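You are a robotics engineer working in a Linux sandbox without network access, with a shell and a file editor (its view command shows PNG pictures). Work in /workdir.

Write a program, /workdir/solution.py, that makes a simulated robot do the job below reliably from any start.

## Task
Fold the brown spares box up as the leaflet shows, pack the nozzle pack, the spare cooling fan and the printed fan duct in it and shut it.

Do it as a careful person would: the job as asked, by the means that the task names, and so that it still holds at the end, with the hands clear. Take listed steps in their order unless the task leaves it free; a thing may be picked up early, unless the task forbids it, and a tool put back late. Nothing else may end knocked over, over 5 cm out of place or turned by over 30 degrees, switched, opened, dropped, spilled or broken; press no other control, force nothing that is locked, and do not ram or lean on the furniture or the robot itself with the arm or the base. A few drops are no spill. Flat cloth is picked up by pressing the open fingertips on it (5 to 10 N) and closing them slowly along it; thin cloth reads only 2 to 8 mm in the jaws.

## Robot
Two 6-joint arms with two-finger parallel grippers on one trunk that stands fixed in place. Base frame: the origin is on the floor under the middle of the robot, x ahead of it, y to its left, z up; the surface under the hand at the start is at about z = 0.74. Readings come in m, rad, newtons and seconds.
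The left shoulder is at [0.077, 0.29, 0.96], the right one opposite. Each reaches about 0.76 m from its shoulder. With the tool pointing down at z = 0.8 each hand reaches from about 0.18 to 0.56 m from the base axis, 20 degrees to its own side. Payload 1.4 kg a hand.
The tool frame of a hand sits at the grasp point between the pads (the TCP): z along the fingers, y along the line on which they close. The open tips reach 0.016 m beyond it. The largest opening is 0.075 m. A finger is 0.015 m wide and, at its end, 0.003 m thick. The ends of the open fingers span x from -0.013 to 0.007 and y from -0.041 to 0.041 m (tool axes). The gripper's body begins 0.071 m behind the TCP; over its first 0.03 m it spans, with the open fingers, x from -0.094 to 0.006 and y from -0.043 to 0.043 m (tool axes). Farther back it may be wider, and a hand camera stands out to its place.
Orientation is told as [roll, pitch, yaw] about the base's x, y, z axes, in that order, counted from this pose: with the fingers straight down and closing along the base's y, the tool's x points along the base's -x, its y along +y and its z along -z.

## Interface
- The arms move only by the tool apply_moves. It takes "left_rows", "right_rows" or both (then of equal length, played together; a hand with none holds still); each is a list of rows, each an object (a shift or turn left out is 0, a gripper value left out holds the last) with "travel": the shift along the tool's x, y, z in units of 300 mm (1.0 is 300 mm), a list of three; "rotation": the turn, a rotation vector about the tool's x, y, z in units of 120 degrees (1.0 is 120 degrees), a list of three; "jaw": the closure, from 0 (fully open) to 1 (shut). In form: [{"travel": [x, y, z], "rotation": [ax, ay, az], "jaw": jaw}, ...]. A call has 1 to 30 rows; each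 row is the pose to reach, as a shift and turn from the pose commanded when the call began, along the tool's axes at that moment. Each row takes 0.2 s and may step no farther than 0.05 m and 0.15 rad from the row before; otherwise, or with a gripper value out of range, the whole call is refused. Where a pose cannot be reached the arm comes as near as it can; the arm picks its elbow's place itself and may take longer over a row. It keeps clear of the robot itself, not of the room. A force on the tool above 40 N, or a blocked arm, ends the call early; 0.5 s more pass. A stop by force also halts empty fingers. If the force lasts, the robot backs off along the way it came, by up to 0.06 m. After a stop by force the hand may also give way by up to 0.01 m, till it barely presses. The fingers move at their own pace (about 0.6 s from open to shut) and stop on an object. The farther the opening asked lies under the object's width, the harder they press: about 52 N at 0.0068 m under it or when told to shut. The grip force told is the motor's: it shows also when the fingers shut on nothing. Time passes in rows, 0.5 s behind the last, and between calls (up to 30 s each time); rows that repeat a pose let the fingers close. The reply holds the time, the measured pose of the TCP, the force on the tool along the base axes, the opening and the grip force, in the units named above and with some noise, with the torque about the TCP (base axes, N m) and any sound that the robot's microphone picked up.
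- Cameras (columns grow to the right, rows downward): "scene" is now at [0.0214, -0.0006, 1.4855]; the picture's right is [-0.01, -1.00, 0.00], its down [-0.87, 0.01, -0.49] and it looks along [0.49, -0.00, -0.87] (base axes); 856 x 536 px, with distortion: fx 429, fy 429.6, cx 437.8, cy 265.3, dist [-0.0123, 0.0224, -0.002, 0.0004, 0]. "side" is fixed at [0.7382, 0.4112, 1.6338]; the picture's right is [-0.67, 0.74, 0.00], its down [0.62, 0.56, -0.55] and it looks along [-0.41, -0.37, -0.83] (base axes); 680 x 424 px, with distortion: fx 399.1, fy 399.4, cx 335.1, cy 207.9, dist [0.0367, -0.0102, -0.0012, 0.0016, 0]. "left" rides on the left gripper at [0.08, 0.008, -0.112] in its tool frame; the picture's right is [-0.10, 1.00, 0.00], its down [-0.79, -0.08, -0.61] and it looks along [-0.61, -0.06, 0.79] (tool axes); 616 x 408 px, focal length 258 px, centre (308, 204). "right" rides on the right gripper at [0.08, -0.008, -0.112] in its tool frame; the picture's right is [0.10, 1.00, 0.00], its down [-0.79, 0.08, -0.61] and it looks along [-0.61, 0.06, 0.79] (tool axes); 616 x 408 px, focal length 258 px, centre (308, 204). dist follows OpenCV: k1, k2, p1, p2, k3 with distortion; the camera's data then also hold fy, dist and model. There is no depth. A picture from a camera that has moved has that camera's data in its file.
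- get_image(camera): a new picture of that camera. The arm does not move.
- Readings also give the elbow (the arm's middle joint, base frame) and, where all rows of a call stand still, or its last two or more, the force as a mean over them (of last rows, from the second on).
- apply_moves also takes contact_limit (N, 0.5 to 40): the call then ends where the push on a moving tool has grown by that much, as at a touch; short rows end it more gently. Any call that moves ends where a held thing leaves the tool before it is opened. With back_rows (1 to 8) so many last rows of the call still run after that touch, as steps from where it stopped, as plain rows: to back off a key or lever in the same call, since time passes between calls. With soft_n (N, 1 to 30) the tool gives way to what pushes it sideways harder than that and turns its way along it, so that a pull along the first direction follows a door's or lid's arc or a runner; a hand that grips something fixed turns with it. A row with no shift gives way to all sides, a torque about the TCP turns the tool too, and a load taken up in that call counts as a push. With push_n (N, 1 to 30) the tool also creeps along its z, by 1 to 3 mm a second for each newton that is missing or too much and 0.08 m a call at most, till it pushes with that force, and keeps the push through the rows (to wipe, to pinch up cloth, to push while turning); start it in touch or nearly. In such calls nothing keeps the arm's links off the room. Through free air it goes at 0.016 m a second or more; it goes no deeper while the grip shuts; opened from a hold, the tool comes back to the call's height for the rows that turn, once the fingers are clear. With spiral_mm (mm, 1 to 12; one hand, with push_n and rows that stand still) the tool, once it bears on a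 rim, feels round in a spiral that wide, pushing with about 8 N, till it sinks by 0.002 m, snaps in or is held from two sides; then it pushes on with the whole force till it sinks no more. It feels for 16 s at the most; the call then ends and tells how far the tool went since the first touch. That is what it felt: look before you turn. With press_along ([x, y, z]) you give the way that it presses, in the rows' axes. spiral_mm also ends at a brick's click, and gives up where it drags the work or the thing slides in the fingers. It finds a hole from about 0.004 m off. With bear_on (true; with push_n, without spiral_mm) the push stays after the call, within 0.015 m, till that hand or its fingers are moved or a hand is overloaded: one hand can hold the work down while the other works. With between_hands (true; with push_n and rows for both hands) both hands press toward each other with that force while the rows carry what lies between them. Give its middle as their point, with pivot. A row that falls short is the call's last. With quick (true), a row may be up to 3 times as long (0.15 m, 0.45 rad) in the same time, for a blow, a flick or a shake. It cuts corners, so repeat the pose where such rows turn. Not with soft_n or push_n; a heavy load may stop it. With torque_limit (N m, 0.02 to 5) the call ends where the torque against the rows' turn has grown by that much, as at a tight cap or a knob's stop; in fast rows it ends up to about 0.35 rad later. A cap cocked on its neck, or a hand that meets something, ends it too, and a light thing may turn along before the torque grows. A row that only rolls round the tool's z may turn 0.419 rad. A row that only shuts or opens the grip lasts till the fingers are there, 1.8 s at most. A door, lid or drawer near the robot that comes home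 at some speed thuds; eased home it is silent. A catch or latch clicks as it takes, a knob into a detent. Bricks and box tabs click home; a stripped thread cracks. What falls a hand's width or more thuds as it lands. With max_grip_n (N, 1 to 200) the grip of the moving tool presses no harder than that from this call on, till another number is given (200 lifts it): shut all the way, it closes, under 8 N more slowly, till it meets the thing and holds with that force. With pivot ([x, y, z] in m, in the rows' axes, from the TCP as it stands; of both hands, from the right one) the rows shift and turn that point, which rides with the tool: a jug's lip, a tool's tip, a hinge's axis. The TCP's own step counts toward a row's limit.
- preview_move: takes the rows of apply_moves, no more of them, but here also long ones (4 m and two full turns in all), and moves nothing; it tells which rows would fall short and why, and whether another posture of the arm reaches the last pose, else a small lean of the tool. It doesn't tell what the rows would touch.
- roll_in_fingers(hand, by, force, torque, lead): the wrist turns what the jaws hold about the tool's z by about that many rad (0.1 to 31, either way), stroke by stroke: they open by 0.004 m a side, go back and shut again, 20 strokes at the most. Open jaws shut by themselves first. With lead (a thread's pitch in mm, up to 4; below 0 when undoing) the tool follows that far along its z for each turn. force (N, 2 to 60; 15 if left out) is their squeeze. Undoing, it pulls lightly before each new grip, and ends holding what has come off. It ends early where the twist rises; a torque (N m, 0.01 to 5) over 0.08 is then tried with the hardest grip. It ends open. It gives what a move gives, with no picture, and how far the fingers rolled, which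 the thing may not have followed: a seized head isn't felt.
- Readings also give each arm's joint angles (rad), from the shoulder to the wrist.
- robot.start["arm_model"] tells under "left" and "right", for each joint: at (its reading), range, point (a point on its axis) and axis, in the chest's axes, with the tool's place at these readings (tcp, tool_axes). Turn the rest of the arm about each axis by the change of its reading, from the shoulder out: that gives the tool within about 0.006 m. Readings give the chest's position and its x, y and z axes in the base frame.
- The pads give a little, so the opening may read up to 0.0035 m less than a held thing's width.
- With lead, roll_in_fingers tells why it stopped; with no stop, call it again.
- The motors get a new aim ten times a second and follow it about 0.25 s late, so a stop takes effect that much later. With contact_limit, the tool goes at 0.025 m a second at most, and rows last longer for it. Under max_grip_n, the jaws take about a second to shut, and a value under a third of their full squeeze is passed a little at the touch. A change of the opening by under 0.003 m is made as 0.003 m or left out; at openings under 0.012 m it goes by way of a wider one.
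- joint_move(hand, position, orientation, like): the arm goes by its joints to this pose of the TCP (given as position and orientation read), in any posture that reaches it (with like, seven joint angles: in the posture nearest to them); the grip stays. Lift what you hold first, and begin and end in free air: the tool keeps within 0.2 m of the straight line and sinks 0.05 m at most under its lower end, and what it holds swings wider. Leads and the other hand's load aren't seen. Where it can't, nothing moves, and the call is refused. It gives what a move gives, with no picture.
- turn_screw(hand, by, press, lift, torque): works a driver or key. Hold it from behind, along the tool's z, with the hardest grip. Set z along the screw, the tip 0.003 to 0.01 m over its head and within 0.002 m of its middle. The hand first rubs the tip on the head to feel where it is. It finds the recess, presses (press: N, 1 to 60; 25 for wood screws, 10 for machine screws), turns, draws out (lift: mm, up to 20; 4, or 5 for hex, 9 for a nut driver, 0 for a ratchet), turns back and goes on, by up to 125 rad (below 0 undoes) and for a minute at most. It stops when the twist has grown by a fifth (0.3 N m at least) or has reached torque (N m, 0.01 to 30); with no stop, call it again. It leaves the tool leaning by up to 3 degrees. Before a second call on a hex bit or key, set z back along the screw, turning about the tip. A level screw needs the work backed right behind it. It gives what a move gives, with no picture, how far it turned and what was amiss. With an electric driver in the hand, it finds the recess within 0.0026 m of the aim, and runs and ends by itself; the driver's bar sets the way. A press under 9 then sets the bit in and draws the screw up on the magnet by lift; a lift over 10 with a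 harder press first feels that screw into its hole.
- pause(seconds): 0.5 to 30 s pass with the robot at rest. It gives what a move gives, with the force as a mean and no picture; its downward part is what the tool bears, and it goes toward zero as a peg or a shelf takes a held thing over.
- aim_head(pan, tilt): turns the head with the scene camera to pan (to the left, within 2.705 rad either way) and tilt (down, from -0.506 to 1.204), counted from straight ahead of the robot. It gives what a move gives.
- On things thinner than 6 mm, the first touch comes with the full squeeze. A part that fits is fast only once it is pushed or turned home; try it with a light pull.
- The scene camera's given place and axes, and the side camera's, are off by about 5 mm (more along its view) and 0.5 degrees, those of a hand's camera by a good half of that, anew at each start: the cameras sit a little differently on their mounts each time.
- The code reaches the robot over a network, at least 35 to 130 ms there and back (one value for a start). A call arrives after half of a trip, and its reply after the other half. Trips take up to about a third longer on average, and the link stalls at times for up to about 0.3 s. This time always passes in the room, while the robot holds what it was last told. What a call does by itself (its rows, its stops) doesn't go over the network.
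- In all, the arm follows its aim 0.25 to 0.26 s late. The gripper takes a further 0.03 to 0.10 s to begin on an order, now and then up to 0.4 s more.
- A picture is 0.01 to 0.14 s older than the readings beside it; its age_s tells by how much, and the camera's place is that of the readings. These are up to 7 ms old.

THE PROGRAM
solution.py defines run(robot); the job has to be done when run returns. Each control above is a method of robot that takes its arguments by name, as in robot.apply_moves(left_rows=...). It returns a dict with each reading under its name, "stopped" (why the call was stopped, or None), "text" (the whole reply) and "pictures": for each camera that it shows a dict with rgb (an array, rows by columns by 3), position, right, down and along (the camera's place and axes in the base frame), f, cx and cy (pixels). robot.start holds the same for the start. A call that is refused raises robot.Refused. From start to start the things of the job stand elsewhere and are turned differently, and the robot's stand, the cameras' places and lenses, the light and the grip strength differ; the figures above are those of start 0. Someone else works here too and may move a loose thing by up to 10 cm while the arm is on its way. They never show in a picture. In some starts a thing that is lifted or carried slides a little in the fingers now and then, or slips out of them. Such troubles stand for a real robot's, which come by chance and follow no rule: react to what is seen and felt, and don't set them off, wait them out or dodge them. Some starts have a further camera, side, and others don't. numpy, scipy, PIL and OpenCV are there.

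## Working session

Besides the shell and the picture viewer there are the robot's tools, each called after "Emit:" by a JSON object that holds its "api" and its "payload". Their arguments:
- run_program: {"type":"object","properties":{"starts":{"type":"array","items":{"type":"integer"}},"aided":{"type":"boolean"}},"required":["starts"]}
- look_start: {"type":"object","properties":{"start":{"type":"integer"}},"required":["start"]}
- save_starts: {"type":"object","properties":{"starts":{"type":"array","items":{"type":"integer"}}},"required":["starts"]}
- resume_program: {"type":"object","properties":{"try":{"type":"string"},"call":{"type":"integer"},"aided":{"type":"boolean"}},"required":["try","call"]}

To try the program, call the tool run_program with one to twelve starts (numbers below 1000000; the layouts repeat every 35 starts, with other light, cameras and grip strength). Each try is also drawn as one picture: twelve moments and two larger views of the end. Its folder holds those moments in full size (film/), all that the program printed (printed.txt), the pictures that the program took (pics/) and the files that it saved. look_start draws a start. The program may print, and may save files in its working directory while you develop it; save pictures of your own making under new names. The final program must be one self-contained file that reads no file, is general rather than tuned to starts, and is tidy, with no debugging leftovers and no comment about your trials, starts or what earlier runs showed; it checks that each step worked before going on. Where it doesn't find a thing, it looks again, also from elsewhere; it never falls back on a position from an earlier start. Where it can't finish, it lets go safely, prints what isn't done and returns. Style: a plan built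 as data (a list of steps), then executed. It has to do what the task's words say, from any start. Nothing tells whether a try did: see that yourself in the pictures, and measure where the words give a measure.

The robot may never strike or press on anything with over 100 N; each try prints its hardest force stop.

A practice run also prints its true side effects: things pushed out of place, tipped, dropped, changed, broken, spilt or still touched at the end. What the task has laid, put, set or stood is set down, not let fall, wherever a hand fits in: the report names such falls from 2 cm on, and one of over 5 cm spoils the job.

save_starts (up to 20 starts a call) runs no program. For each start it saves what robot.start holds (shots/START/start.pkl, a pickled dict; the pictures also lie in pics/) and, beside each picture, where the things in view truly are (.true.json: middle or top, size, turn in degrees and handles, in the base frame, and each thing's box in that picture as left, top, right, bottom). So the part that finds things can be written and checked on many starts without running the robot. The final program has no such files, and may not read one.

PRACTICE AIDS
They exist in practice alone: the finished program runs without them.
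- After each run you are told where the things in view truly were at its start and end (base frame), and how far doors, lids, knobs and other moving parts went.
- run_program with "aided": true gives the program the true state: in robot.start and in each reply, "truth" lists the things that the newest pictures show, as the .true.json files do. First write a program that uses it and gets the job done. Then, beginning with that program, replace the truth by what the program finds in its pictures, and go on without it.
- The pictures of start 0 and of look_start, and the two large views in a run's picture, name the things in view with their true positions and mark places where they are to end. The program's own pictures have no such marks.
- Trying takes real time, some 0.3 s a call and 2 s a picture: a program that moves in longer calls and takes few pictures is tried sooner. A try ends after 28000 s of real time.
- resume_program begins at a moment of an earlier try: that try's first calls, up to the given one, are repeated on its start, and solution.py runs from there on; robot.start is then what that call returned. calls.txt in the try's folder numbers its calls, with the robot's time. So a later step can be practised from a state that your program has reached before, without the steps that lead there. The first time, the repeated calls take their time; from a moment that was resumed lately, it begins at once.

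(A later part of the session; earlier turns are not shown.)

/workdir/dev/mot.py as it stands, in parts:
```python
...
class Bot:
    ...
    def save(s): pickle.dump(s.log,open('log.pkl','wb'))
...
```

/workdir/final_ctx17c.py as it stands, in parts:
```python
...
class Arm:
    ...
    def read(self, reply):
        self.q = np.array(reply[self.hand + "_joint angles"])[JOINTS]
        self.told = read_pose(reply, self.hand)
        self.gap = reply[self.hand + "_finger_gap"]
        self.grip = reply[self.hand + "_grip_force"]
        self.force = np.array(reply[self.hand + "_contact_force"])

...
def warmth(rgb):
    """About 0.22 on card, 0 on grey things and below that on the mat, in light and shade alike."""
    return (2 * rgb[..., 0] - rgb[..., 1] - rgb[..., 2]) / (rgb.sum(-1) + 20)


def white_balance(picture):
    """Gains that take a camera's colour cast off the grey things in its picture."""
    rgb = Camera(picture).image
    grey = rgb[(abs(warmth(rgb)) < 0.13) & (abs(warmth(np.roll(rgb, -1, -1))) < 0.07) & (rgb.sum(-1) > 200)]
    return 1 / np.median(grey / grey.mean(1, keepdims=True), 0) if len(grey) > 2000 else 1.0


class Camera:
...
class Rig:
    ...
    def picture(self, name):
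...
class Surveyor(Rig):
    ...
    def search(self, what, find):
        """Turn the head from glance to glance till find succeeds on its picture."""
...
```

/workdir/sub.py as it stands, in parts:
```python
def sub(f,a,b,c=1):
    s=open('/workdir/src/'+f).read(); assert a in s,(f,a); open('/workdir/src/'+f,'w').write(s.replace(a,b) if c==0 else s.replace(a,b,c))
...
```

```bash
cd /workdir && cat src/30_vision.py src/40_belief.py
```

```text
# ---------------------------------------------------------------- pictures

CELL = 8              # pixels to a cell of the grid that tells where the robot shows


def warmth(rgb):
    """About 0.22 on card, 0 on grey things and below that on the mat, in light and shade alike."""
    return (2 * rgb[..., 0] - rgb[..., 1] - rgb[..., 2]) / (rgb.sum(-1) + 20)


def white_balance(picture):
    """Gains that take a camera's colour cast off the grey things in its picture."""
    rgb = Camera(picture).image
    grey = rgb[(abs(warmth(rgb)) < 0.13) & (abs(warmth(np.roll(rgb, -1, -1))) < 0.07) & (rgb.sum(-1) > 200)]
    return 1 / np.median(grey / grey.mean(1, keepdims=True), 0) if len(grey) > 2000 else 1.0


class Camera:
    def __init__(self, picture, gains=1.0):
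        self.p = np.array(picture["position"], float)
        self.R = squared_up([picture["right"], picture["down"], picture["along"]])
        self.told = self.p, self.R
        self.f = np.array([picture["f"], picture.get("fy", picture["f"])])
        self.centre = np.array([picture["cx"], picture["cy"]]) - 0.5
        self.dist = np.array(picture.get("dist", np.zeros(5)), float)
        self.image = cv2.GaussianBlur(np.float32(picture["rgb"] * np.ones(3) * gains), (0, 0), 0.6)
        self.size = np.array(self.image.shape[1::-1])
        self.robot = np.zeros(self.size[::-1] // CELL + 1, np.uint8)

    def project(self, points):
        local = (points - self.p) @ self.R
        depth = np.maximum(local[..., 2], 1e-3)
        x, y = local[..., 0] / depth, local[..., 1] / depth
        k1, k2, p1, p2, k3 = self.dist
        r2 = np.minimum(x * x + y * y, 3)
        swell = 1 + k1 * r2 + k2 * r2 ** 2 + k3 * r2 ** 3
        return np.stack([x * swell + 2 * p1 * x * y + p2 * (r2 + 2 * x * x),
                         y * swell + p1 * (r2 + 2 * y * y) + 2 * p2 * x * y], -1) * self.f + self.centre

    def sees(self, points, border=4):
        uv = self.project(points)
        ahead = (points - self.p) @ self.R[:, 2] > np.maximum(0.03, 0.45 * norm(points - self.p))
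        return ahead & (uv > border).all(-1) & (uv < self.size - 1 - border).all(-1)

    def rays(self, uv):
        matrix = np.array([[self.f[0], 0, self.centre[0]], [0, self.f[1], self.centre[1]], [0, 0, 1]])
        flat = cv2.undistortPoints(np.array(uv, float).reshape(-1, 1, 2), matrix, self.dist).reshape(-1, 2)
        return np.c_[flat, np.ones(len(flat))] @ self.R.T

    def mark_robot(self, hidden):
        cells = np.moveaxis(np.indices(self.robot.shape)[::-1], 0, -1)
        covered = hidden(self.p, self.p + self.rays((cells + 0.5) * CELL)).reshape(self.robot.shape)
        self.robot = cv2.dilate(covered.astype(np.uint8), np.ones((5, 5), np.uint8))

    def shows_robot(self, uv):
        cells = np.clip(uv, 0, self.size - 1).astype(int) // CELL
        return self.robot[cells[..., 1], cells[..., 0]] > 0

    def colours(self, uv):
        uv = uv.astype(np.float32)
        return cv2.remap(self.image, uv[..., 0], uv[..., 1], cv2.INTER_LINEAR, borderMode=cv2.BORDER_REPLICATE)

    def across(self, points, along, out):
        """For edge points: pixel, outward normal in the picture, and pixels outward per metre moved."""
        uv = self.project(points)
        tangent = self.project(points + along * 0.001) - uv
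        normal = unit(np.stack([tangent[:, 1], -tangent[:, 0]], 1))
        scale = ((self.project(points + out * 0.001) - uv) * normal).sum(1)[:, None] * 1000
        return uv, normal * np.sign(scale), out * abs(scale)

    def profiles(self, uv, normal, reach):
        steps = np.arange(-reach, reach + 1.0)
        return steps, self.colours(uv[:, None] + normal[:, None] * steps[:, None])


def best_peaks(steps, slope, score, radius, least):
    """Offset of the best peak of slope in each profile; nan where there is none."""
    peak = np.pad((slope[:, 1:-1] >= slope[:, :-2]) & (slope[:, 1:-1] > slope[:, 2:]), ((0, 0), (1, 1)))
    score = score * peak * (abs(steps) <= radius[:, None])
    k = (score * np.exp(-0.5 * (steps / radius[:, None]) ** 2)).argmax(1).clip(1, len(steps) - 2)
    i = np.arange(len(k))
    before, top, after = slope[i, k - 1], slope[i, k], slope[i, k + 1]
    fine = np.clip(0.5 * (before - after) / np.minimum(before - 2 * top + after, -1e-6), -1, 1)
    return np.where(score[i, k] > least, steps[k] + fine, np.nan)


class Edges:
    """The box's edges that a camera should see."""

    def __init__(self, camera, box, hidden=None):
        turns, shifts = box.turns[EDGE_PANEL], box.shifts[EDGE_PANEL]
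        eye = np.einsum("nij,ni->nj", turns, camera.p - shifts)
        face = np.sign(eye[:, 2]) * np.where(((eye - EDGE_POINT) * EDGE_NORMAL).sum(1) > 0, -1, 1)
        points = np.einsum("nij,nj->ni", turns, EDGE_POINT + face[:, None] * Z * CARD / 2) + shifts
        normals = np.einsum("nij,nj->ni", turns, EDGE_NORMAL)
        along = np.cross(turns[:, :, 2], normals)
        out = np.cross(unit(points - camera.p), along)
        k = np.flatnonzero(camera.sees(points) & (norm(out) > 0.3))
        if hidden is not None:
            k = k[~hidden(camera.p, points[k])]
        points, along, out, distance = points[k], along[k], unit(out[k]), norm(points[k] - camera.p)
        outward = 0.004 * normals[k] + face[k, None] * turns[k, :, 2] * CARD / 2
        out *= np.sign((outward * out).sum(1))[:, None]
        pixel = out * (distance / camera.f[0])[:, None]
        _, near = box.cast(camera.p, points - 1.5 * pixel, EDGE_PANEL[k])
        behind, beyond = box.cast(camera.p, points + 3 * pixel)
        level = abs((box.turns[behind, :, 2] * turns[k, :, 2]).sum(1)) > 0.9
        keep = (np.minimum(near, beyond) > 1 - 0.003 / distance) & ~(level & (abs(beyond - 1) * distance < 0.012))
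        self.camera, self.panel, self.on_card = camera, EDGE_PANEL[k[keep]], behind[keep] >= 0
        self.points = points[keep]
        self.uv, self.normal, self.pull = camera.across(points[keep], along[keep], out[keep])

    def strengths(self, reach):
        steps, rgb = self.camera.profiles(self.uv, self.normal, reach + 4)
        light, warm = rgb.sum(-1), warmth(rgb)
        inside, outside = (warm[:, :-6] + warm[:, 1:-5]) / 2, (warm[:, 6:] + warm[:, 5:-1]) / 2
        tint = 2 * rgb[..., 0] - rgb[..., 1] - rgb[..., 2]
        fade, shade = tint[:, 2:-4] - tint[:, 4:-2], abs(light[:, 2:-4] - light[:, 4:-2])
        finger = (light[:, 6:] < 0.45 * light[:, :-6]) & (outside > -0.05)
        finger &= self.camera.shows_robot(self.uv[:, None] + self.normal[:, None] * steps[6:, None])
        card = (inside > 0.13) & (inside < 0.42)
        against_room = np.where(card & (outside < 0.09) & ~finger, fade / (light[:, :-6] + 60), 0)
        against_card = np.where(card & (outside > 0.13), shade / (light[:, :-6] + light[:, 6:] + 60), 0)
        on_card = self.on_card[:, None]
        return steps[3:-3], np.where(on_card, shade, fade), np.where(on_card, against_card, against_room)

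    def offsets(self, radius):
        """How many pixels farther out each edge is found; nan where it is not."""
        return best_peaks(*self.strengths(int(radius.max())), radius, 0.025)

    def fits(self, within=1.5):
        """Which edge points are found within so many pixels of their place."""
        if len(self.uv) == 0:
            return np.zeros(0, bool)
        return abs(self.offsets(np.full(len(self.uv), int(within + 1.5)))) < within


def merit(fits):
    return fits.sum() - 0.5 * (~fits).sum()


FINGER_LINE = np.array([(7, 6.6, -8), (7, 2.7, 15), (6.6, 0, 15.7), (-5, 0, 16), (-14, 0, 6)]) / 1000


def finger_edges(gap):
    """Points and directions along the outline of both fingertips, in the tool frame."""
    points, along = [], []
    for side in (-1, 1):
        line = (FINGER_LINE + Y * gap / 2) * [1, side, 1]
        for j, (a, b) in enumerate(zip(line, line[1:])):
            for share in [0.5] * 4 if j == 1 else np.linspace(0.2, 0.85, 5):
                points.append(a + (b - a) * share)
                along.append(unit(b - a) * side)
    return np.array(points), np.array(along)


# ---------------------------------------------------------------- what is known of box, arms and cameras

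def layout():
    sizes = [("box", 6), ("creases", len(NAMES)), ("scene", 6)]
    sizes += [((hand, name), 6) for hand in HANDS for name in ERRORS]
    ends = np.cumsum([size for _, size in sizes])
    return {key: slice(end - size, end) for (key, size), end in zip(sizes, ends)}, ends[-1]


SLOT, STATES = layout()


class Belief:
    """A Kalman filter over the box's pose and creases and the errors of arms and cameras."""

    def __init__(self, arms):
        self.arms = arms
        self.box = Box([0.4, 0, TABLE + CARD / 2], np.eye(3), np.zeros(len(NAMES)))
        self.P = np.eye(STATES) * 1e-12
        self.locked = []      # creases that can no longer move
        self.forget_scene()
        for hand in HANDS:
            for name, spread in ERRORS.items():
                self.doubt(SLOT[hand, name], spread)
        self.seen_at = {hand: arms[hand].q.copy() for hand in HANDS}

    def doubt(self, slot, spread):
        """Forget these states but for the given spread."""
        self.P[slot, :] = self.P[:, slot] = 0
        self.P[slot, slot] = np.diag(np.square(spread) + 1e-12)

    def forget_scene(self):
        self.scene = np.zeros(6)
        self.doubt(SLOT["scene"], [0.005, 0.005, 0.007, 0.009, 0.009, 0.009])

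    def place(self, x, y, yaw, shift=0.008, twist=2.0):
        """The box lies on the table about here."""
        self.box = Box([x, y, TABLE + CARD / 2], about(Z, yaw), self.box.angles)
        self.doubt(SLOT["box"], [shift, shift, 0.0003, 0.002, 0.002, np.radians(twist)])

    def loosen(self, shift, twist, bend=2):
        """The box may have slid (m, degrees), and its raised panels may have been nudged (degrees)."""
        self.P[SLOT["box"], SLOT["box"]] += np.diag([shift, shift, 0, 0, 0, np.radians(twist)]) ** 2
        raised = [abs(self.box[name]) > 6 and name not in self.locked for name in NAMES]
        self.P[SLOT["creases"], SLOT["creases"]] += np.diag(np.radians(bend) * np.array(raised)) ** 2

    def distrust_arms(self):
        """What was learnt of the arms' errors may be partly wrong."""
        for hand, (name, spread) in product(HANDS, ERRORS.items()):
            self.P[SLOT[hand, name], SLOT[hand, name]] += np.diag(np.square(0.1 * spread))

    def jog(self, hand, shift):
        """Suppose that an arm's joint zeros are off so as to shift its view of the box by this much (m)."""
        arm = self.arms[hand]
        J = arm.jacobian(self.box.p, *arm.true_chain(arm.q)[2:])[:2]
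        arm.errors["zero"] = arm.errors["zero"] + np.linalg.pinv(J) @ shift

    def expect(self, spread, **degrees):
        self.box = self.box.folded(**degrees)
        for name in degrees:
            i = SLOT["creases"].start + INDEX[name]
            self.doubt(slice(i, i + 1), [np.radians(spread)])

    def lock(self, *names):
        """These creases are held square from now on."""
        self.expect(0.3, **dict.fromkeys(names, 89.7))
        self.locked += names

    def unsettle(self, *names):
        """These creases are about to be bent, and may end at any angle."""
        self.expect(30, **{name: self.box[name] for name in names})

    def spread(self, name):
        i = SLOT["creases"].start + INDEX[name]
        return np.degrees(np.sqrt(self.P[i, i]))

    def snapshot(self):
        return self.box, self.scene, {hand: dict(arm.errors) for hand, arm in self.arms.items()}, self.P.copy()

    def go_back(self, snapshot):
        self.shift_from(snapshot, np.zeros(STATES))
        self.P = snapshot[3].copy()

    def shift_from(self, snapshot, dx):
        box, scene, errors, _ = snapshot
        move = dx[SLOT["box"]]
        self.box = Box(box.p + move[:3], turn(move[3:]) @ box.R, box.angles + dx[SLOT["creases"]])
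        self.scene = scene + dx[SLOT["scene"]]
        for hand, arm in self.arms.items():
            arm.errors = {name: errors[hand][name] + dx[SLOT[hand, name]] for name in ERRORS}

    def fade_play(self, hand):
        """What a picture told of an arm's play holds only near that posture."""
        arm, slot = self.arms[hand], SLOT[hand, "play"]
        kept = 0.9 * np.exp(-norm(arm.q - self.seen_at[hand]) / 0.3)
        self.P[slot, :] *= kept
        self.P[:, slot] *= kept
        self.P[slot, slot] += np.diag(ERRORS["play"] ** 2) * (1 - kept ** 2)
        arm.errors["play"] = arm.errors["play"] * kept
        self.seen_at[hand] = arm.q.copy()

    def set_camera(self, camera, name):
        """Put the camera where it truly is; return how it moves with each state."""
        J = np.zeros((6, STATES))
        if name not in HANDS:
            camera.p, camera.R = camera.told[0] + self.scene[:3], turn(self.scene[3:]) @ camera.told[1]
            J[:, SLOT["scene"]] = np.eye(6)
            return J
        arm = self.arms[name]
        p, R, points, axes = arm.true_chain(arm.q, arm.aim)
        mount = arm.errors["mount"]
        camera.p, camera.R = p + R @ (arm.eye + mount[:3]), R @ turn(mount[3:]) @ arm.eye_axes
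        joints = arm.jacobian(camera.p, points, axes)
        J[:, SLOT[name, "zero"]] = J[:, SLOT[name, "play"]] = joints
        J[:, SLOT[name, "flex"]] = joints * arm.load(arm.q, arm.aim)
        J[:, SLOT[name, "mount"]] = np.kron(np.eye(2), R)
        J[:, SLOT[name, "foot"]] = np.block([[np.eye(3), -skew(camera.p - points[0])], [np.zeros((3, 3)), np.eye(3)]])
        return J

    def box_rows(self, edges, camera_moves):
        """Pixels that each edge point moves outward per unit of each state."""
        box, pull, points = self.box, edges.pull, edges.points
        H = -np.c_[pull, np.cross(points - edges.camera.p, pull)] @ camera_moves
        H[:, SLOT["box"]] += np.c_[pull, np.cross(points - box.p, pull)]
        for i in range(1, len(NAMES)):
            pivot, axis = box.turns[i] @ PIVOT[i] + box.shifts[i], box.turns[i] @ AXIS[i]
            H[:, SLOT["creases"].start + i] = np.cross(points - pivot, pull) @ axis * CARRIES[i, edges.panel]
        return H

    def refine(self, measure, radii):
        """Fit the states to what measure(radius, P) finds, searching ever more narrowly."""
        start, dx, P = self.snapshot(), np.zeros(STATES), self.P
        prior = np.linalg.inv(self.P)
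        for radius in radii:
            H, offsets, noise, searched = measure(radius, self.P)
            found = np.isfinite(offsets)
            H, offsets, noise, step = H[found], offsets[found], noise[found], np.zeros(STATES)
            for _ in range(5):
                weight = 1 / (1 + ((offsets - H @ step) / np.maximum(0.7, searched[found] / 4)) ** 2) / noise ** 2
                P = np.linalg.inv(H.T * weight @ H + prior)
                step = P @ (H.T * weight @ offsets - prior @ dx)
            dx = dx + step
            self.shift_from(start, dx)
        self.P = (P + P.T) / 2

    def see_box(self, camera, name, hidden=None):
        """Take in a picture; return the box's edges in it."""
        def measure(radius, P):
            camera_moves = self.set_camera(camera, name)
            edges = Edges(camera, self.box, hidden)
            if len(edges.uv) == 0:
                return np.zeros((0, STATES)), np.zeros(0), np.zeros(0), np.zeros(0)
            H = self.box_rows(edges, camera_moves)
            searched = np.clip(2.5 * np.sqrt((H @ P * H).sum(1)), 3, radius)
            return H, edges.offsets(searched), np.where(edges.on_card, 2.0, 1.0), searched

        self.refine(measure, (40, 28, 20, 14, 9, 6, 4, 3, 3) if name in HANDS else (12, 9, 6, 4, 3, 3))
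        self.set_camera(camera, name)
        return Edges(camera, self.box, hidden)

    def see_best(self, camera, name, guesses, hidden):
        """Take in a picture under that one of several guesses which it bears out best."""
        start, results = self.snapshot(), []
        for guess in guesses:
            self.go_back(start)
            guess()
            edges = self.see_box(camera, name, hidden)
            results.append((merit(edges.fits()), self.snapshot(), edges))
        _, best, edges = max(results, key=itemgetter(0))
        self.go_back(best)
        return edges

    def reseat(self, edges, name, hidden):
        """Where a picture fits poorly, try whether the box has been shifted."""
        def shifted(x, y):
            self.loosen(0.006, 3)
            self.box = Box(self.box.p + (x, y, 0), self.box.R, self.box.angles)

        fits, start = edges.fits(), self.snapshot()
        if fits.sum() < 0.62 * len(fits):
            shifts = [partial(shifted, *shift) for shift in ((0, 0), (0.01, 0), (-0.01, 0), (0, 0.01), (0, -0.01))]
            moved = self.see_best(edges.camera, name, shifts, hidden)
            if merit(moved.fits()) > merit(fits) + 0.15 * len(fits):
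                log('    reseat',fits.sum(),moved.fits().sum(),fm(self.box.p-start[0].p,1e3))
                return moved
            self.go_back(start)
            self.set_camera(edges.camera, name)
        return edges

    def mend(self, edges, name, hidden, suspects):
        """Try the suspect panel, or those of several that the picture does not bear out, at all other angles."""
        def own(edges):
            return edges.fits()[edges.panel == INDEX[crease]]

        def share(edges):
            return (own(edges).sum() + 2) / (len(own(edges)) + 4)

        for crease in suspects:
            if crease in self.locked or len(suspects) > 1 and share(edges) > 0.3:
                continue
            start = self.snapshot()
            self.set_camera(edges.camera, name)
            boxes = [self.box.folded(**{crease: angle}) for angle in range(-50, 121, 5)]
            boxes = [box for box in boxes if box.corners(crease)[:, 2].min() > TABLE - 0.002]
            angle = max(boxes or [self.box], key=lambda box: merit(Edges(edges.camera, box, hidden).fits(4.5)))[crease]
            if abs(angle - self.box[crease]) > 7:
                self.loosen(0.001, 0.5, 3)
                self.expect(4, **{crease: angle})
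                mended = self.see_box(edges.camera, name, hidden)
                gain = merit(mended.fits()) - merit(edges.fits())
                own_gain = merit(own(mended)) - merit(own(edges))
                more = mended.fits().sum() - edges.fits().sum()
                if share(mended) > 0.55 and more > 6 and gain > max(0, 24 - own_gain):
                    log('    mend',crease,f'{start[0][crease]:.0f}>{self.box[crease]:.0f} share {share(mended):.2f} gain',gain)
                    edges = mended
                else:
                    self.go_back(start)
                    self.set_camera(edges.camera, name)
        return edges

    def see_fingers(self, pictures, hand):
        """The open fingertips show how the hand's camera sits on its mount; they stand out in the pictures' mean."""
        arm, camera = self.arms[hand], pictures[-1]
        camera.image = np.mean([picture.image for picture in pictures], 0)
        tips, along = finger_edges(arm.gap)

        def measure(radius, _):
            self.set_camera(camera, hand)
            p, R = arm.pose()
            points = tips @ R.T + p
            uv, normal, pull = camera.across(points, along @ R.T, unit(np.cross(points - camera.p, along @ R.T)))
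            steps, rgb = camera.profiles(uv, normal, radius + 2)
            light, searched = rgb.sum(-1), np.full(len(uv), radius)
            slope = light[:, 2:] - light[:, :-2]
            H = np.zeros((len(uv), STATES))
            H[:, SLOT[hand, "mount"]] = -np.c_[pull @ R, np.cross(points - camera.p, pull) @ R]
            offsets = best_peaks(steps[1:-1], slope, slope / (light[:, :-2] + 60), searched, 0.2)
            return H, offsets, np.full(len(uv), 0.8), searched

        self.refine(measure, (20, 14, 9, 5, 3, 3))
```

```bash
cd /workdir && cat src/55_survey.py; cat exp/e8.py; cat dev/off.py; cat build.sh final.py
```

```text
# ---------------------------------------------------------------- getting ready

GLANCES = ((0.1, 1.0), (0.5, 1.0), (-0.4, 1.0), (0.1, 0.75))      # pan and tilt of the head
STAPLED = dict(front=89, top=50, inner=121)
ROLL = dict(front=90, top=90, inner=90)
SHUT = dict(back=88, lid=93, flap=86, wingL=99, wingR=99)
ROLL_CHOICES = [ROLL, *[dict(front=front, top=35, inner=83) for front in (54, 70)],
                *[dict(front=front, top=2, inner=88) for front in (35, 54)]]
LID_CHOICES = [SHUT, dict(back=87, lid=83, flap=55), dict(back=85, lid=65, flap=60),
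               *[dict(back=back, lid=lid, flap=60) for back in (50, 68, 85) for lid in (20, 45)],
               *[dict(back=back, lid=0, flap=60) for back in (0, 16, 32, 48)]]
FOLD_CHOICES = [LID_CHOICES, ROLL_CHOICES,
                *[[{name: angle} for angle in range(-32 * ("ear" in name), 101, 16)] for name in NAMES[1:]]]
BLANK_MIDDLE = (0, 50, 0)


class Surveyor(Rig):
    """Finds the things on the table."""

    def __init__(self, robot):
        super().__init__(robot)
        self.table_edge, self.glance, self.spares = 0.0, None, {}
        self.stowed = {}          # place (mm) and yaw in the box of each spare that is packed
        self.carrying = None      # name of the spare in the right hand, with the side and pitch of the grip

    def park(self, *hands):
        for hand in hands or HANDS:
            side = 1 if hand == "left" else -1
            outward = np.array([1, 0.6 * side, 0])
            gap = 0.0 if self.carrying and hand == "right" else OPEN
            self.go(hand, Pose((0.33, side * 0.5, 0.975), tool_axes(0.2 * outward - Z, camera=-outward), gap), 0.06)

    def search(self, what, find):
        """Turn the head from glance to glance till find succeeds on its picture."""
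        for glance in sorted(GLANCES, key=lambda g: g != self.glance):
            if glance != self.glance:
                self.take(self.robot.aim_head(pan=glance[0], tilt=glance[1]))
                self.belief.forget_scene()
                self.glance = glance
            if find(self.picture("scene")):
                return
        raise Setback(f"the {what} is not to be seen")

    def unsure(self):
        """The choices of angles for the creases that were being bent when last seen."""
        return next((choices for choices in FOLD_CHOICES if self.belief.spread(next(iter(choices[0]))) > 20), [{}])

    def find_box(self, camera):
        box = self.box
        view = TopView(camera, (*box.p[:2], TABLE), (0.3, 0.5), 0.004, self.room.hides)
        if "board" in self.room.blocks:
            view.seen &= block_distance(view.points, *self.room.blocks["board"]) > 0.006
        card, on_table = view.shows_card(), view.points[..., 0] > self.table_edge
        shapes = [[(box.folded(**choice).corners(name) - box.p) @ box.R for name in NAMES] for choice in self.unsure()]
        for most in (40,) if self.belief.locked else (40, 180) if box.angles.any() else (180,):
            yaws = round(box.yaw) + np.arange(-most, most, 4)
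            fit, foot, yaw = max((view.find(card, shape, yaws, 0.016, on_table) for shape in shapes), key=itemgetter(0))
            log('  box',f'{fit:.2f}',fm(foot,1e3),yaw)
            if fit > 0.7:
                break
        if fit > 0.4:
            self.belief.place(foot[0], foot[1], yaw)
        return fit > 0.4

    def find_surroundings(self, camera):
        view = TopView(camera, (0.5, 0.0, TABLE), (0.4, 0.65), 0.004, self.room.hides)
        mat = view.points[view.shows_mat()]
        self.table_edge = (np.percentile(mat[:, 0], 1) if len(mat) > 500 else self.box.p[0] - 0.1) - 0.017
        contrast, leaflet = find_leaflet(camera, self.box.p, self.room.hides)
        view.seen &= self.box.distance(view.points) > 0.008
        fit, foot, yaw = view.find(view.warmth > 0.13, [BOARD], range(0, 180, 3), 0.012,
                                   view.points[..., 0] > self.table_edge)
        log('  room',f'{contrast:.3f}',fm(leaflet,1,3),f'board {fit:.2f}',fm(foot,1e3),yaw,f'edge {self.table_edge:.3f}')
        self.room.blocks.update(leaflet=leaflet_block(*leaflet), board=block_round(BOARD, foot, yaw))
        return contrast > 0.04 and fit > 0.45

    def ground(self, place):
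        """The point of the board or else the table under this place."""
        on_board = block_distance(np.r_[place[:2], TABLE + 0.004], *self.room.blocks["board"]) < 0
        return np.r_[place[:2], TABLE + BOARD[:, 2].max() * on_board]

    def hides_spares(self, eye, points):
        share = np.minimum(self.box.cast(eye, points)[1], 1)
        return self.room.hides(eye, points) | (eye[2] + share * (points[:, 2] - eye[2]) > TABLE + 0.03)

    def match_spare(self, name, camera, middle, reach, pitch, yaws):
        view = TopView(camera, middle, reach, pitch, self.hides_spares)
        return view.find(view.shows(name), [SPARES[name]], yaws, 0.008, view.points[..., 0] > self.table_edge)

    def find_spare(self, name, camera, near=None, reach=0.3, pitch=0.002):
        near = self.room.blocks["board"][0] if near is None else near
        fit, foot, yaw = self.match_spare(name, camera, self.ground(near), reach, pitch, range(0, ALIKE[name], 4))
        log('  spare',name,f'{fit:.2f}',fm(foot,1e3),yaw)
        if fit > 0.45:
            self.note_spare(name, self.ground(foot), yaw)
        return fit > 0.45

    def range_spare(self, name, camera):
        """Correct the place of a spare by its size in the picture; returns how much higher it seems than it is."""
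        (foot, yaw), matches = self.spares[name], []
        for rise in np.arange(-0.016, 0.021, 0.004):
            middle = foot + (camera.p - foot) * rise / (camera.p - foot)[2]
            fit, place, turned = self.match_spare(name, camera, middle, 0.1, 0.001, yaw + np.arange(-8, 9, 4))
            matches.append((fit - 100 * rise ** 2, rise, place, turned))
        log('  range',fm([m[0] for m in matches],100),fm(max(matches)[2],1e3),max(matches)[3])
        _, rise, place, turned = max(matches)
        self.note_spare(name, place - rise * Z, turned)
        return rise

    def note_spare(self, name, foot, yaw):
        self.spares[name], self.room.blocks[name] = (foot, yaw), block_round(SPARES[name], foot, yaw)

    def survey(self):
        self.park()
        self.search("box", self.find_box)
        self.look("scene")
        self.search("leaflet, the board or a spare", lambda camera: self.find_surroundings(camera)
                    and all([self.find_spare(name, camera) for name in SPARES]))

    def view(self, hand="left"):
        """Bring a hand's camera to where it overlooks the whole box."""
        middle = self.box.at(0, 70, 0)
        toward = unit((middle - self.arms[hand].points[0]) * (1, 1, 0))
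        facing = about(Z, np.degrees(np.arcsin(toward[1])))
        poses = [Pose(middle + height * Z - back * toward, facing @ about(Y, pitch) @ DOWN)
                 for back in (0.06, 0.12, 0.18, 0.24)
                 for height, pitch in ((0.25, 0), (0.22, 0), (0.19, 0), (0.2, -15))]
        self.go(hand, max(poses, key=lambda pose: min(self.ease(hand, [pose], ()), 0.12)))

    def guesses(self, choices):
        """A guess for each choice of angles; the roll cannot stand unless its tabs have clicked."""
        return [partial(self.belief.expect, 2 if choice in (STAPLED, ROLL, SHUT) else 7, **choice)
                for choice in choices if choice != ROLL or "click" in self.heard]

    def refind_box(self):
        """Find the box anew after something unforeseen, with the angles of the creases that were being bent."""
        self.search("box", self.find_box)
        self.belief.loosen(0, 0, 5)
        self.belief.distrust_arms()
        self.view()
        self.look("left", self.guesses(self.unsure()))
        self.look("left", suspects=NAMES[1:])
        self.park("left")

    def calibrate(self, hand):
        """Look at the blank from several sides, which shows how this arm's readings err."""
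        side = 1 if hand == "left" else -1
        middle = self.box.at(*BLANK_MIDDLE) + (0.03 if hand == "left" else -0.13) * Y
        views = [((0, 0, 0.15), 0, 0, -15), ((0, 0.06, 0.09), 30, 25, -10), ((0.02, -0.08, 0.07), -30, -25, -10),
                 ((-0.03, 0, 0.06), -80, 0, -20), ((0, 0.04, 0.05), -20, -25, -25), ((-0.05, 0.05, 0.07), -50, 15, -30)]
        seen, jogs = [], [partial(self.belief.jog, hand, shift) for shift in product((0, -0.03, 0.03), repeat=2)]
        for shift, yaw, roll, pitch in views:
            R = about(Z, side * yaw) @ about(X, side * roll) @ about(Y, pitch) @ DOWN
            for nearer in (0, 0.05, 0.1):
                pose = Pose(middle + np.array(shift) * (1, side, 1), R)
                pose = pose.changed(nearer * unit((self.arms[hand].points[0] - middle) * (1, 1, 0)))
                if self.ease(hand, [pose]) > 0.1:
                    self.go(hand, pose)
                    with suppress(Setback):
                        seen.append(self.look(hand, jogs[:1] if seen else jogs, share=0.5))
                    break
        self.park(hand)
        if len(seen) < 3:
            raise Setback(f"the {hand} camera does not get the box in view")
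        self.belief.see_fingers(seen, hand)


run=runner(lambda rig:steps(rig))
"""offline: camera of a saved picture under the belief of a mark"""
import sys; sys.path.insert(0,'/workdir/dev')
from dry import *
from PIL import Image
def load(run,n,name):
    d=glob.glob(f'/workdir/runs/{run}*')[0]; j=json.load(open(f'{d}/pics/{n:03d}_{name}.json')); j['rgb']=np.array(Image.open(f'{d}/pics/{n:03d}_{name}.png').convert('RGB')); return j
def pics(run,name):
    d=glob.glob(f'/workdir/runs/{run}*')[0]; return sorted(int(os.path.basename(f).split('_')[0]) for f in glob.glob(f'{d}/pics/*_{name}.png'))
def cam(rig,run,n,name):
    c=Camera(load(run,n,name),white_balance(load(run,0,name)))
    if name in HANDS:
        a=rig.arms[name]; R=c.R@a.eye_axes.T; p=c.p-R@a.eye; q=a.facing(np.arctan2(*(p-a.points[0])[1::-1]))
        for _ in range(100):
            h,A,pts,ax=a.chain(q); q=np.clip(q+damped(a.jacobian(h,pts,ax),np.r_[p-h,rotvec(R@A.T)]),*a.limits)
        a.q=q; a.aim=q.copy(); a.errors['play']=np.zeros(6)
    rig.belief.set_camera(c,name); c.mark_robot(rig.room.hides); return c
def start_truth(s): return {k:(np.array(t['centre']),t['yaw']) for k,t in truth(s).items() if k in('pack','fan','duct')}
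KEY={PACK:'pack',FAN:'fan',DUCT:'duct'}
def draw(c,name,foot,yaw,im,col):
    uv=c.project(SPARES[name]@about(Z,yaw).T+foot); cv2.polylines(im,[cv2.convexHull(np.int32(uv*8))],True,col,1,cv2.LINE_AA,3)
#!/bin/bash
# build.sh [exp file]: solution.py = src/* (+ dev harness + experiment)
cd /workdir; if [ -n "$1" ]; then cat $(ls src/*.py | grep -v 99_) exp/_dev.py "$1" > solution.py; else cat src/*.py > solution.py; fi
python3 -m py_compile solution.py
#!/usr/bin/env python3
"""final.py [out]: src/* without the dev calls -> solution.py"""
import glob,re,sys,ast
text=''.join(open(f).read() for f in sorted(glob.glob('/workdir/src/*.py')))
lines=[l for l in text.split('\n') if not re.match(r'\s*(log|trace|seen_log|setback_log)\(',l)]
text=re.sub(r'\n{4,}','\n\n\n','\n'.join(lines)).rstrip()+'\n'
ast.parse(text); open(sys.argv[1] if len(sys.argv)>1 else '/workdir/solution.py','w').write(text)
print(len(text.split('\n')),'lines; longest',max(map(len,text.split('\n'))),'; over 120:',sum(len(l)>120 for l in text.split('\n')))
```

```bash
cd /workdir && cat > tmp/wb.py <<'E'
import sys,json,glob,numpy as np,cv2
sys.path.insert(0,'/workdir')
import importlib
S=importlib.import_module('final_ctx17c')
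from PIL import Image
def load(d,n,name):
    j=json.load(open(f'{d}/pics/{n:03d}_{name}.json')); j['rgb']=np.array(Image.open(f'{d}/pics/{n:03d}_{name}.png').convert('RGB')); return j
d='runs/116_start269'
ims=[]
for name,ns in (('right',(0,88,200,230,252)),('left',(249,))):
    g=S.white_balance(load(d,0,name)); print(name,g)
    for n in ns:
        c=S.Camera(load(d,n,name),g)
        w=S.warmth(c.image)
        col=np.zeros(w.shape+(3,),np.uint8)
        col[w<0.09]=(60,60,160); col[(w>=0.09)&(w<=0.13)]=(200,200,200); col[(w>0.13)&(w<0.42)]=(200,140,40); col[w>=0.42]=(255,0,0)
        ims.append(np.hstack([np.clip(c.image,0,255).astype(np.uint8),col]))
im=np.vstack([np.hstack(ims[i:i+2]) for i in range(0,6,2)])
Image.fromarray(im).resize((im.shape[1]*5//8,im.shape[0]*5//8)).save('tmp/wb.png')
E
python3 tmp/wb.py
```

```text
right 1.0
left [0.963152  0.9833909 1.0583001]
```

View /workdir/tmp/wb.png

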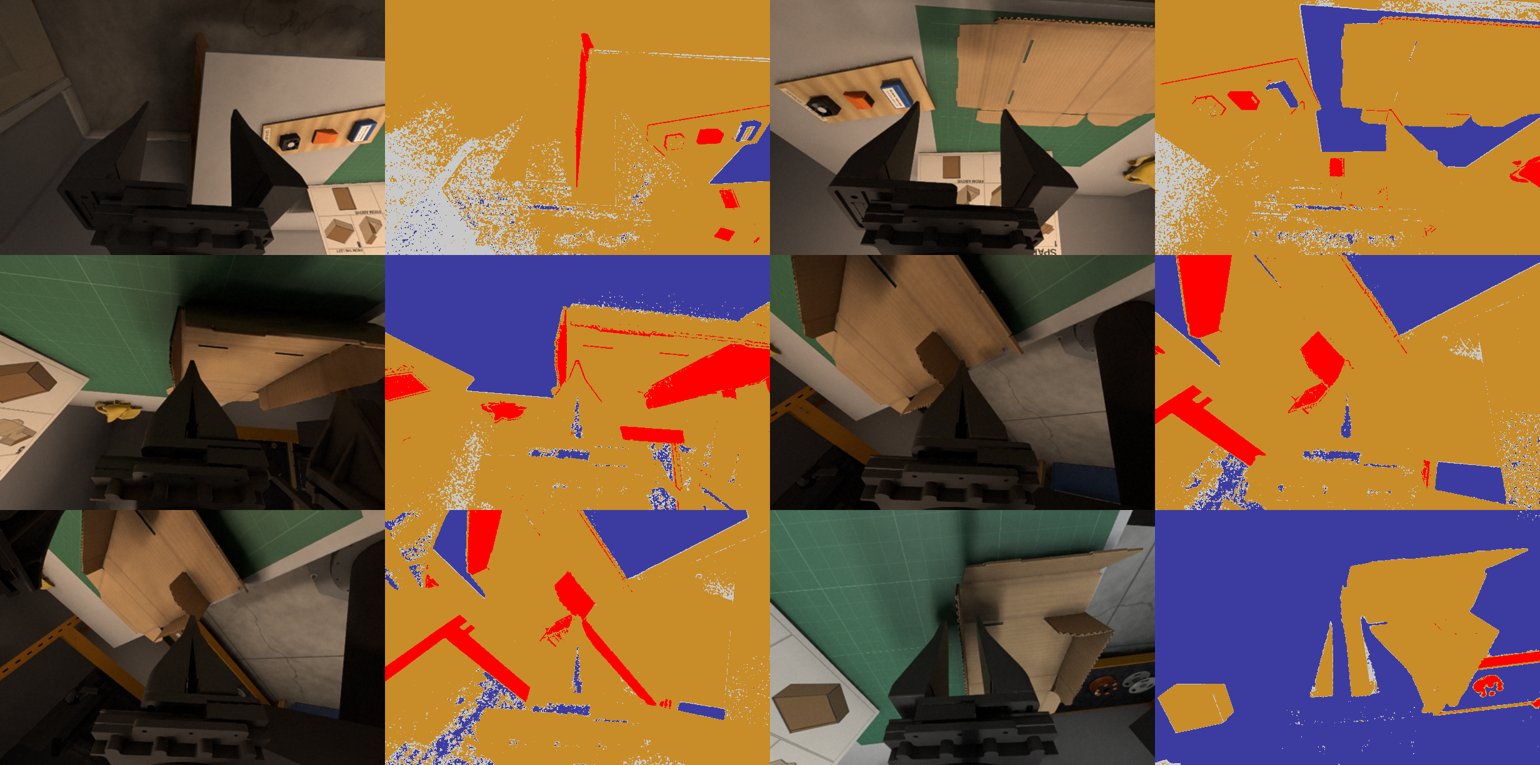

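```bash
cd /workdir && cat > tmp/wb2.py <<'E'
import sys,json,glob,re,os,pickle,numpy as np,cv2
sys.path.insert(0,'/workdir')
import importlib
S=importlib.import_module('final_ctx17c')
from PIL import Image
def load(d,n,name):
    j=json.load(open(f'{d}/pics/{n:03d}_{name}.json')); j['rgb']=np.array(Image.open(f'{d}/pics/{n:03d}_{name}.png').convert('RGB')); return j
dirs={}
for d in glob.glob('runs/*_start*'):
    s=int(re.search(r'start(\d+)',d)[1])
    if os.path.exists(d+'/pics/000_left.png') and 'resum' not in open(d+'/calls.txt').read()[:300]: dirs.setdefault(s,[]).append(d)
dirs={s:sorted(v)[0] for s,v in dirs.items()}
for d in glob.glob('shots/*'):
    dirs[int(os.path.basename(d))]=d
if __name__=='__main__':
    print(len(dirs)); print(os.listdir(glob.glob('shots/*')[0]+'/pics'))
    rows=[]
    for s,d in sorted(dirs.items()):
        for name in('left','right','scene'):
            try: p=load(d,0,name)
            except Exception as e: print(s,d,e); continue
            g=S.white_balance(p)*np.ones(3); c=200/g
            rgb=S.Camera(p).image
            n=((abs(S.warmth(rgb)) < 0.13) & (abs(S.warmth(np.roll(rgb, -1, -1))) < 0.07) & (rgb.sum(-1) > 200)).sum()
            rows.append((s,name,S.warmth(c),S.warmth(np.roll(c,-1)),n))
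    a=np.array([r[2:] for r in rows]); print(np.percentile(a,[0,1,5,25,50,75,95,99,100],axis=0).round(3))
    for r in rows:
        if abs(r[2])>0.1 or abs(r[3])>0.045 or r[4]<15000: print(r[0],r[1],round(r[2],3),round(r[3],3),r[4])
E
python3 tmp/wb2.py
```

```text
171
['000_scene.png', '000_left.json', '000_left.png', '000_side.true.json', '000_scene.json', '000_scene.true.json', '000_right.true.json', '000_right.png', '000_left.true.json', '000_side.json', '000_right.json', '000_side.png']
[[-7.7000000e-02 -2.4000000e-02  8.8700000e+02]
 [-5.9000000e-02 -1.9000000e-02  5.0267000e+04]
 [-3.3000000e-02 -1.3000000e-02  5.7737600e+04]
 [-1.0000000e-03 -3.0000000e-03  7.3085000e+04]
 [ 2.0000000e-02  3.0000000e-03  8.6949000e+04]
 [ 4.4000000e-02  1.0000000e-02  1.6815500e+05]
 [ 7.7000000e-02  1.7000000e-02  2.0985360e+05]
 [ 1.0600000e-01  2.4000000e-02  2.3316024e+05]
 [ 1.2900000e-01  3.0000000e-02  2.4980300e+05]]
43 scene 0.102 -0.022 146817
58 right 0.102 -0.015 73100
63 right 0.111 0.018 70105
65 right 0.106 -0.019 49962
76 left 0.113 0.004 69930
76 scene 0.112 -0.016 164007
94 scene 0.108 -0.007 192405
97 left 0.129 0.0 31900
132 left 0.105 -0.007 73013
142 left 0.102 0.002 71376
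269 right 0.0 0.0 887
```

```bash
cd /workdir && cat > tmp/wb3.py <<'E'
import sys; sys.path.insert(0,'tmp')
from wb2 import *
warmth,Camera=S.warmth,S.Camera
def wb(picture):
    rgb = Camera(picture).image
    plain = rgb[(abs(warmth(np.roll(rgb, -1, -1))) < 0.07) & (rgb.sum(-1) > 200)]
    if len(plain) < 2000: return 1.0
    grey = plain[abs(warmth(plain) - np.percentile(warmth(plain), 20)) < 0.11]
    return 1 / np.median(grey / grey.mean(1, keepdims=True), 0)
rows=[]
for s,d in sorted(dirs.items()):
    for name in('left','right','scene'):
        p=load(d,0,name)
        o=warmth(200/(S.white_balance(p)*np.ones(3))); n=warmth(200/(wb(p)*np.ones(3)))
        r=[o,n-o]
        for cast in ((1.15,1,0.85),(0.87,1,1.15)):
            q=dict(p,rgb=np.clip(p['rgb']*np.array(cast),0,255))
            r.append(warmth(200/(wb(q)*np.array(cast)))-n)
        rows.append((s,name,*r))
a=np.array([r[2:] for r in rows]); np.set_printoptions(suppress=True); print(np.percentile(a,[0,1,5,50,95,99,100],axis=0).round(3))
for r in rows:
    if max(map(abs,r[3:]))>0.015: print(r[0],r[1],np.round(r[2:],3))
E
python3 tmp/wb3.py
```

```text
[[-0.077 -0.005 -0.002 -0.   ]
 [-0.059 -0.001 -0.002 -0.   ]
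 [-0.033 -0.    -0.001 -0.   ]
 [ 0.02  -0.     0.    -0.   ]
 [ 0.077  0.     0.     0.   ]
 [ 0.106  0.002  0.     0.   ]
 [ 0.129  0.158  0.     0.001]]
269 right [ 0.     0.158 -0.     0.   ]
```

```bash
cd /workdir && cat > tmp/p.py <<'E'
from sub import *
sub('30_vision.py','''    """Gains that take a camera's colour cast off the grey things in its picture."""
    rgb = Camera(picture).image
    grey = rgb[(abs(warmth(rgb)) < 0.13) & (abs(warmth(np.roll(rgb, -1, -1))) < 0.07) & (rgb.sum(-1) > 200)]
    return 1 / np.median(grey / grey.mean(1, keepdims=True), 0) if len(grey) > 2000 else 1.0
''','''    """Gains that take a camera's colour cast off the grey things, the coolest of those that are not green."""
    rgb = Camera(picture).image
    plain = rgb[(abs(warmth(np.roll(rgb, -1, -1))) < 0.07) & (rgb.sum(-1) > 200)]
    if len(plain) < 2000:
        return 1.0
    grey = plain[abs(warmth(plain) - np.percentile(warmth(plain), 20)) < 0.11]
    return 1 / np.median(grey / grey.mean(1, keepdims=True), 0)
''')
E
PYTHONPATH=. python3 tmp/p.py && ./final.py && python3 tmp/unused.py; cp solution.py final_ctx18a.py; cp -r src src_ctx18a; diff final_ctx17c.py solution.py
```

```text
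2462 lines; longest 120 ; over 120: 0
def run 2454
undefined set()
416c416
<     """Gains that take a camera's colour cast off the grey things in its picture."""
---
>     """Gains that take a camera's colour cast off the grey things, the coolest of those that are not green."""
418,419c418,422
<     grey = rgb[(abs(warmth(rgb)) < 0.13) & (abs(warmth(np.roll(rgb, -1, -1))) < 0.07) & (rgb.sum(-1) > 200)]
<     return 1 / np.median(grey / grey.mean(1, keepdims=True), 0) if len(grey) > 2000 else 1.0
---
>     plain = rgb[(abs(warmth(np.roll(rgb, -1, -1))) < 0.07) & (rgb.sum(-1) > 200)]
>     if len(plain) < 2000:
>         return 1.0
>     grey = plain[abs(warmth(plain) - np.percentile(warmth(plain), 20)) < 0.11]
>     return 1 / np.median(grey / grey.mean(1, keepdims=True), 0)
```

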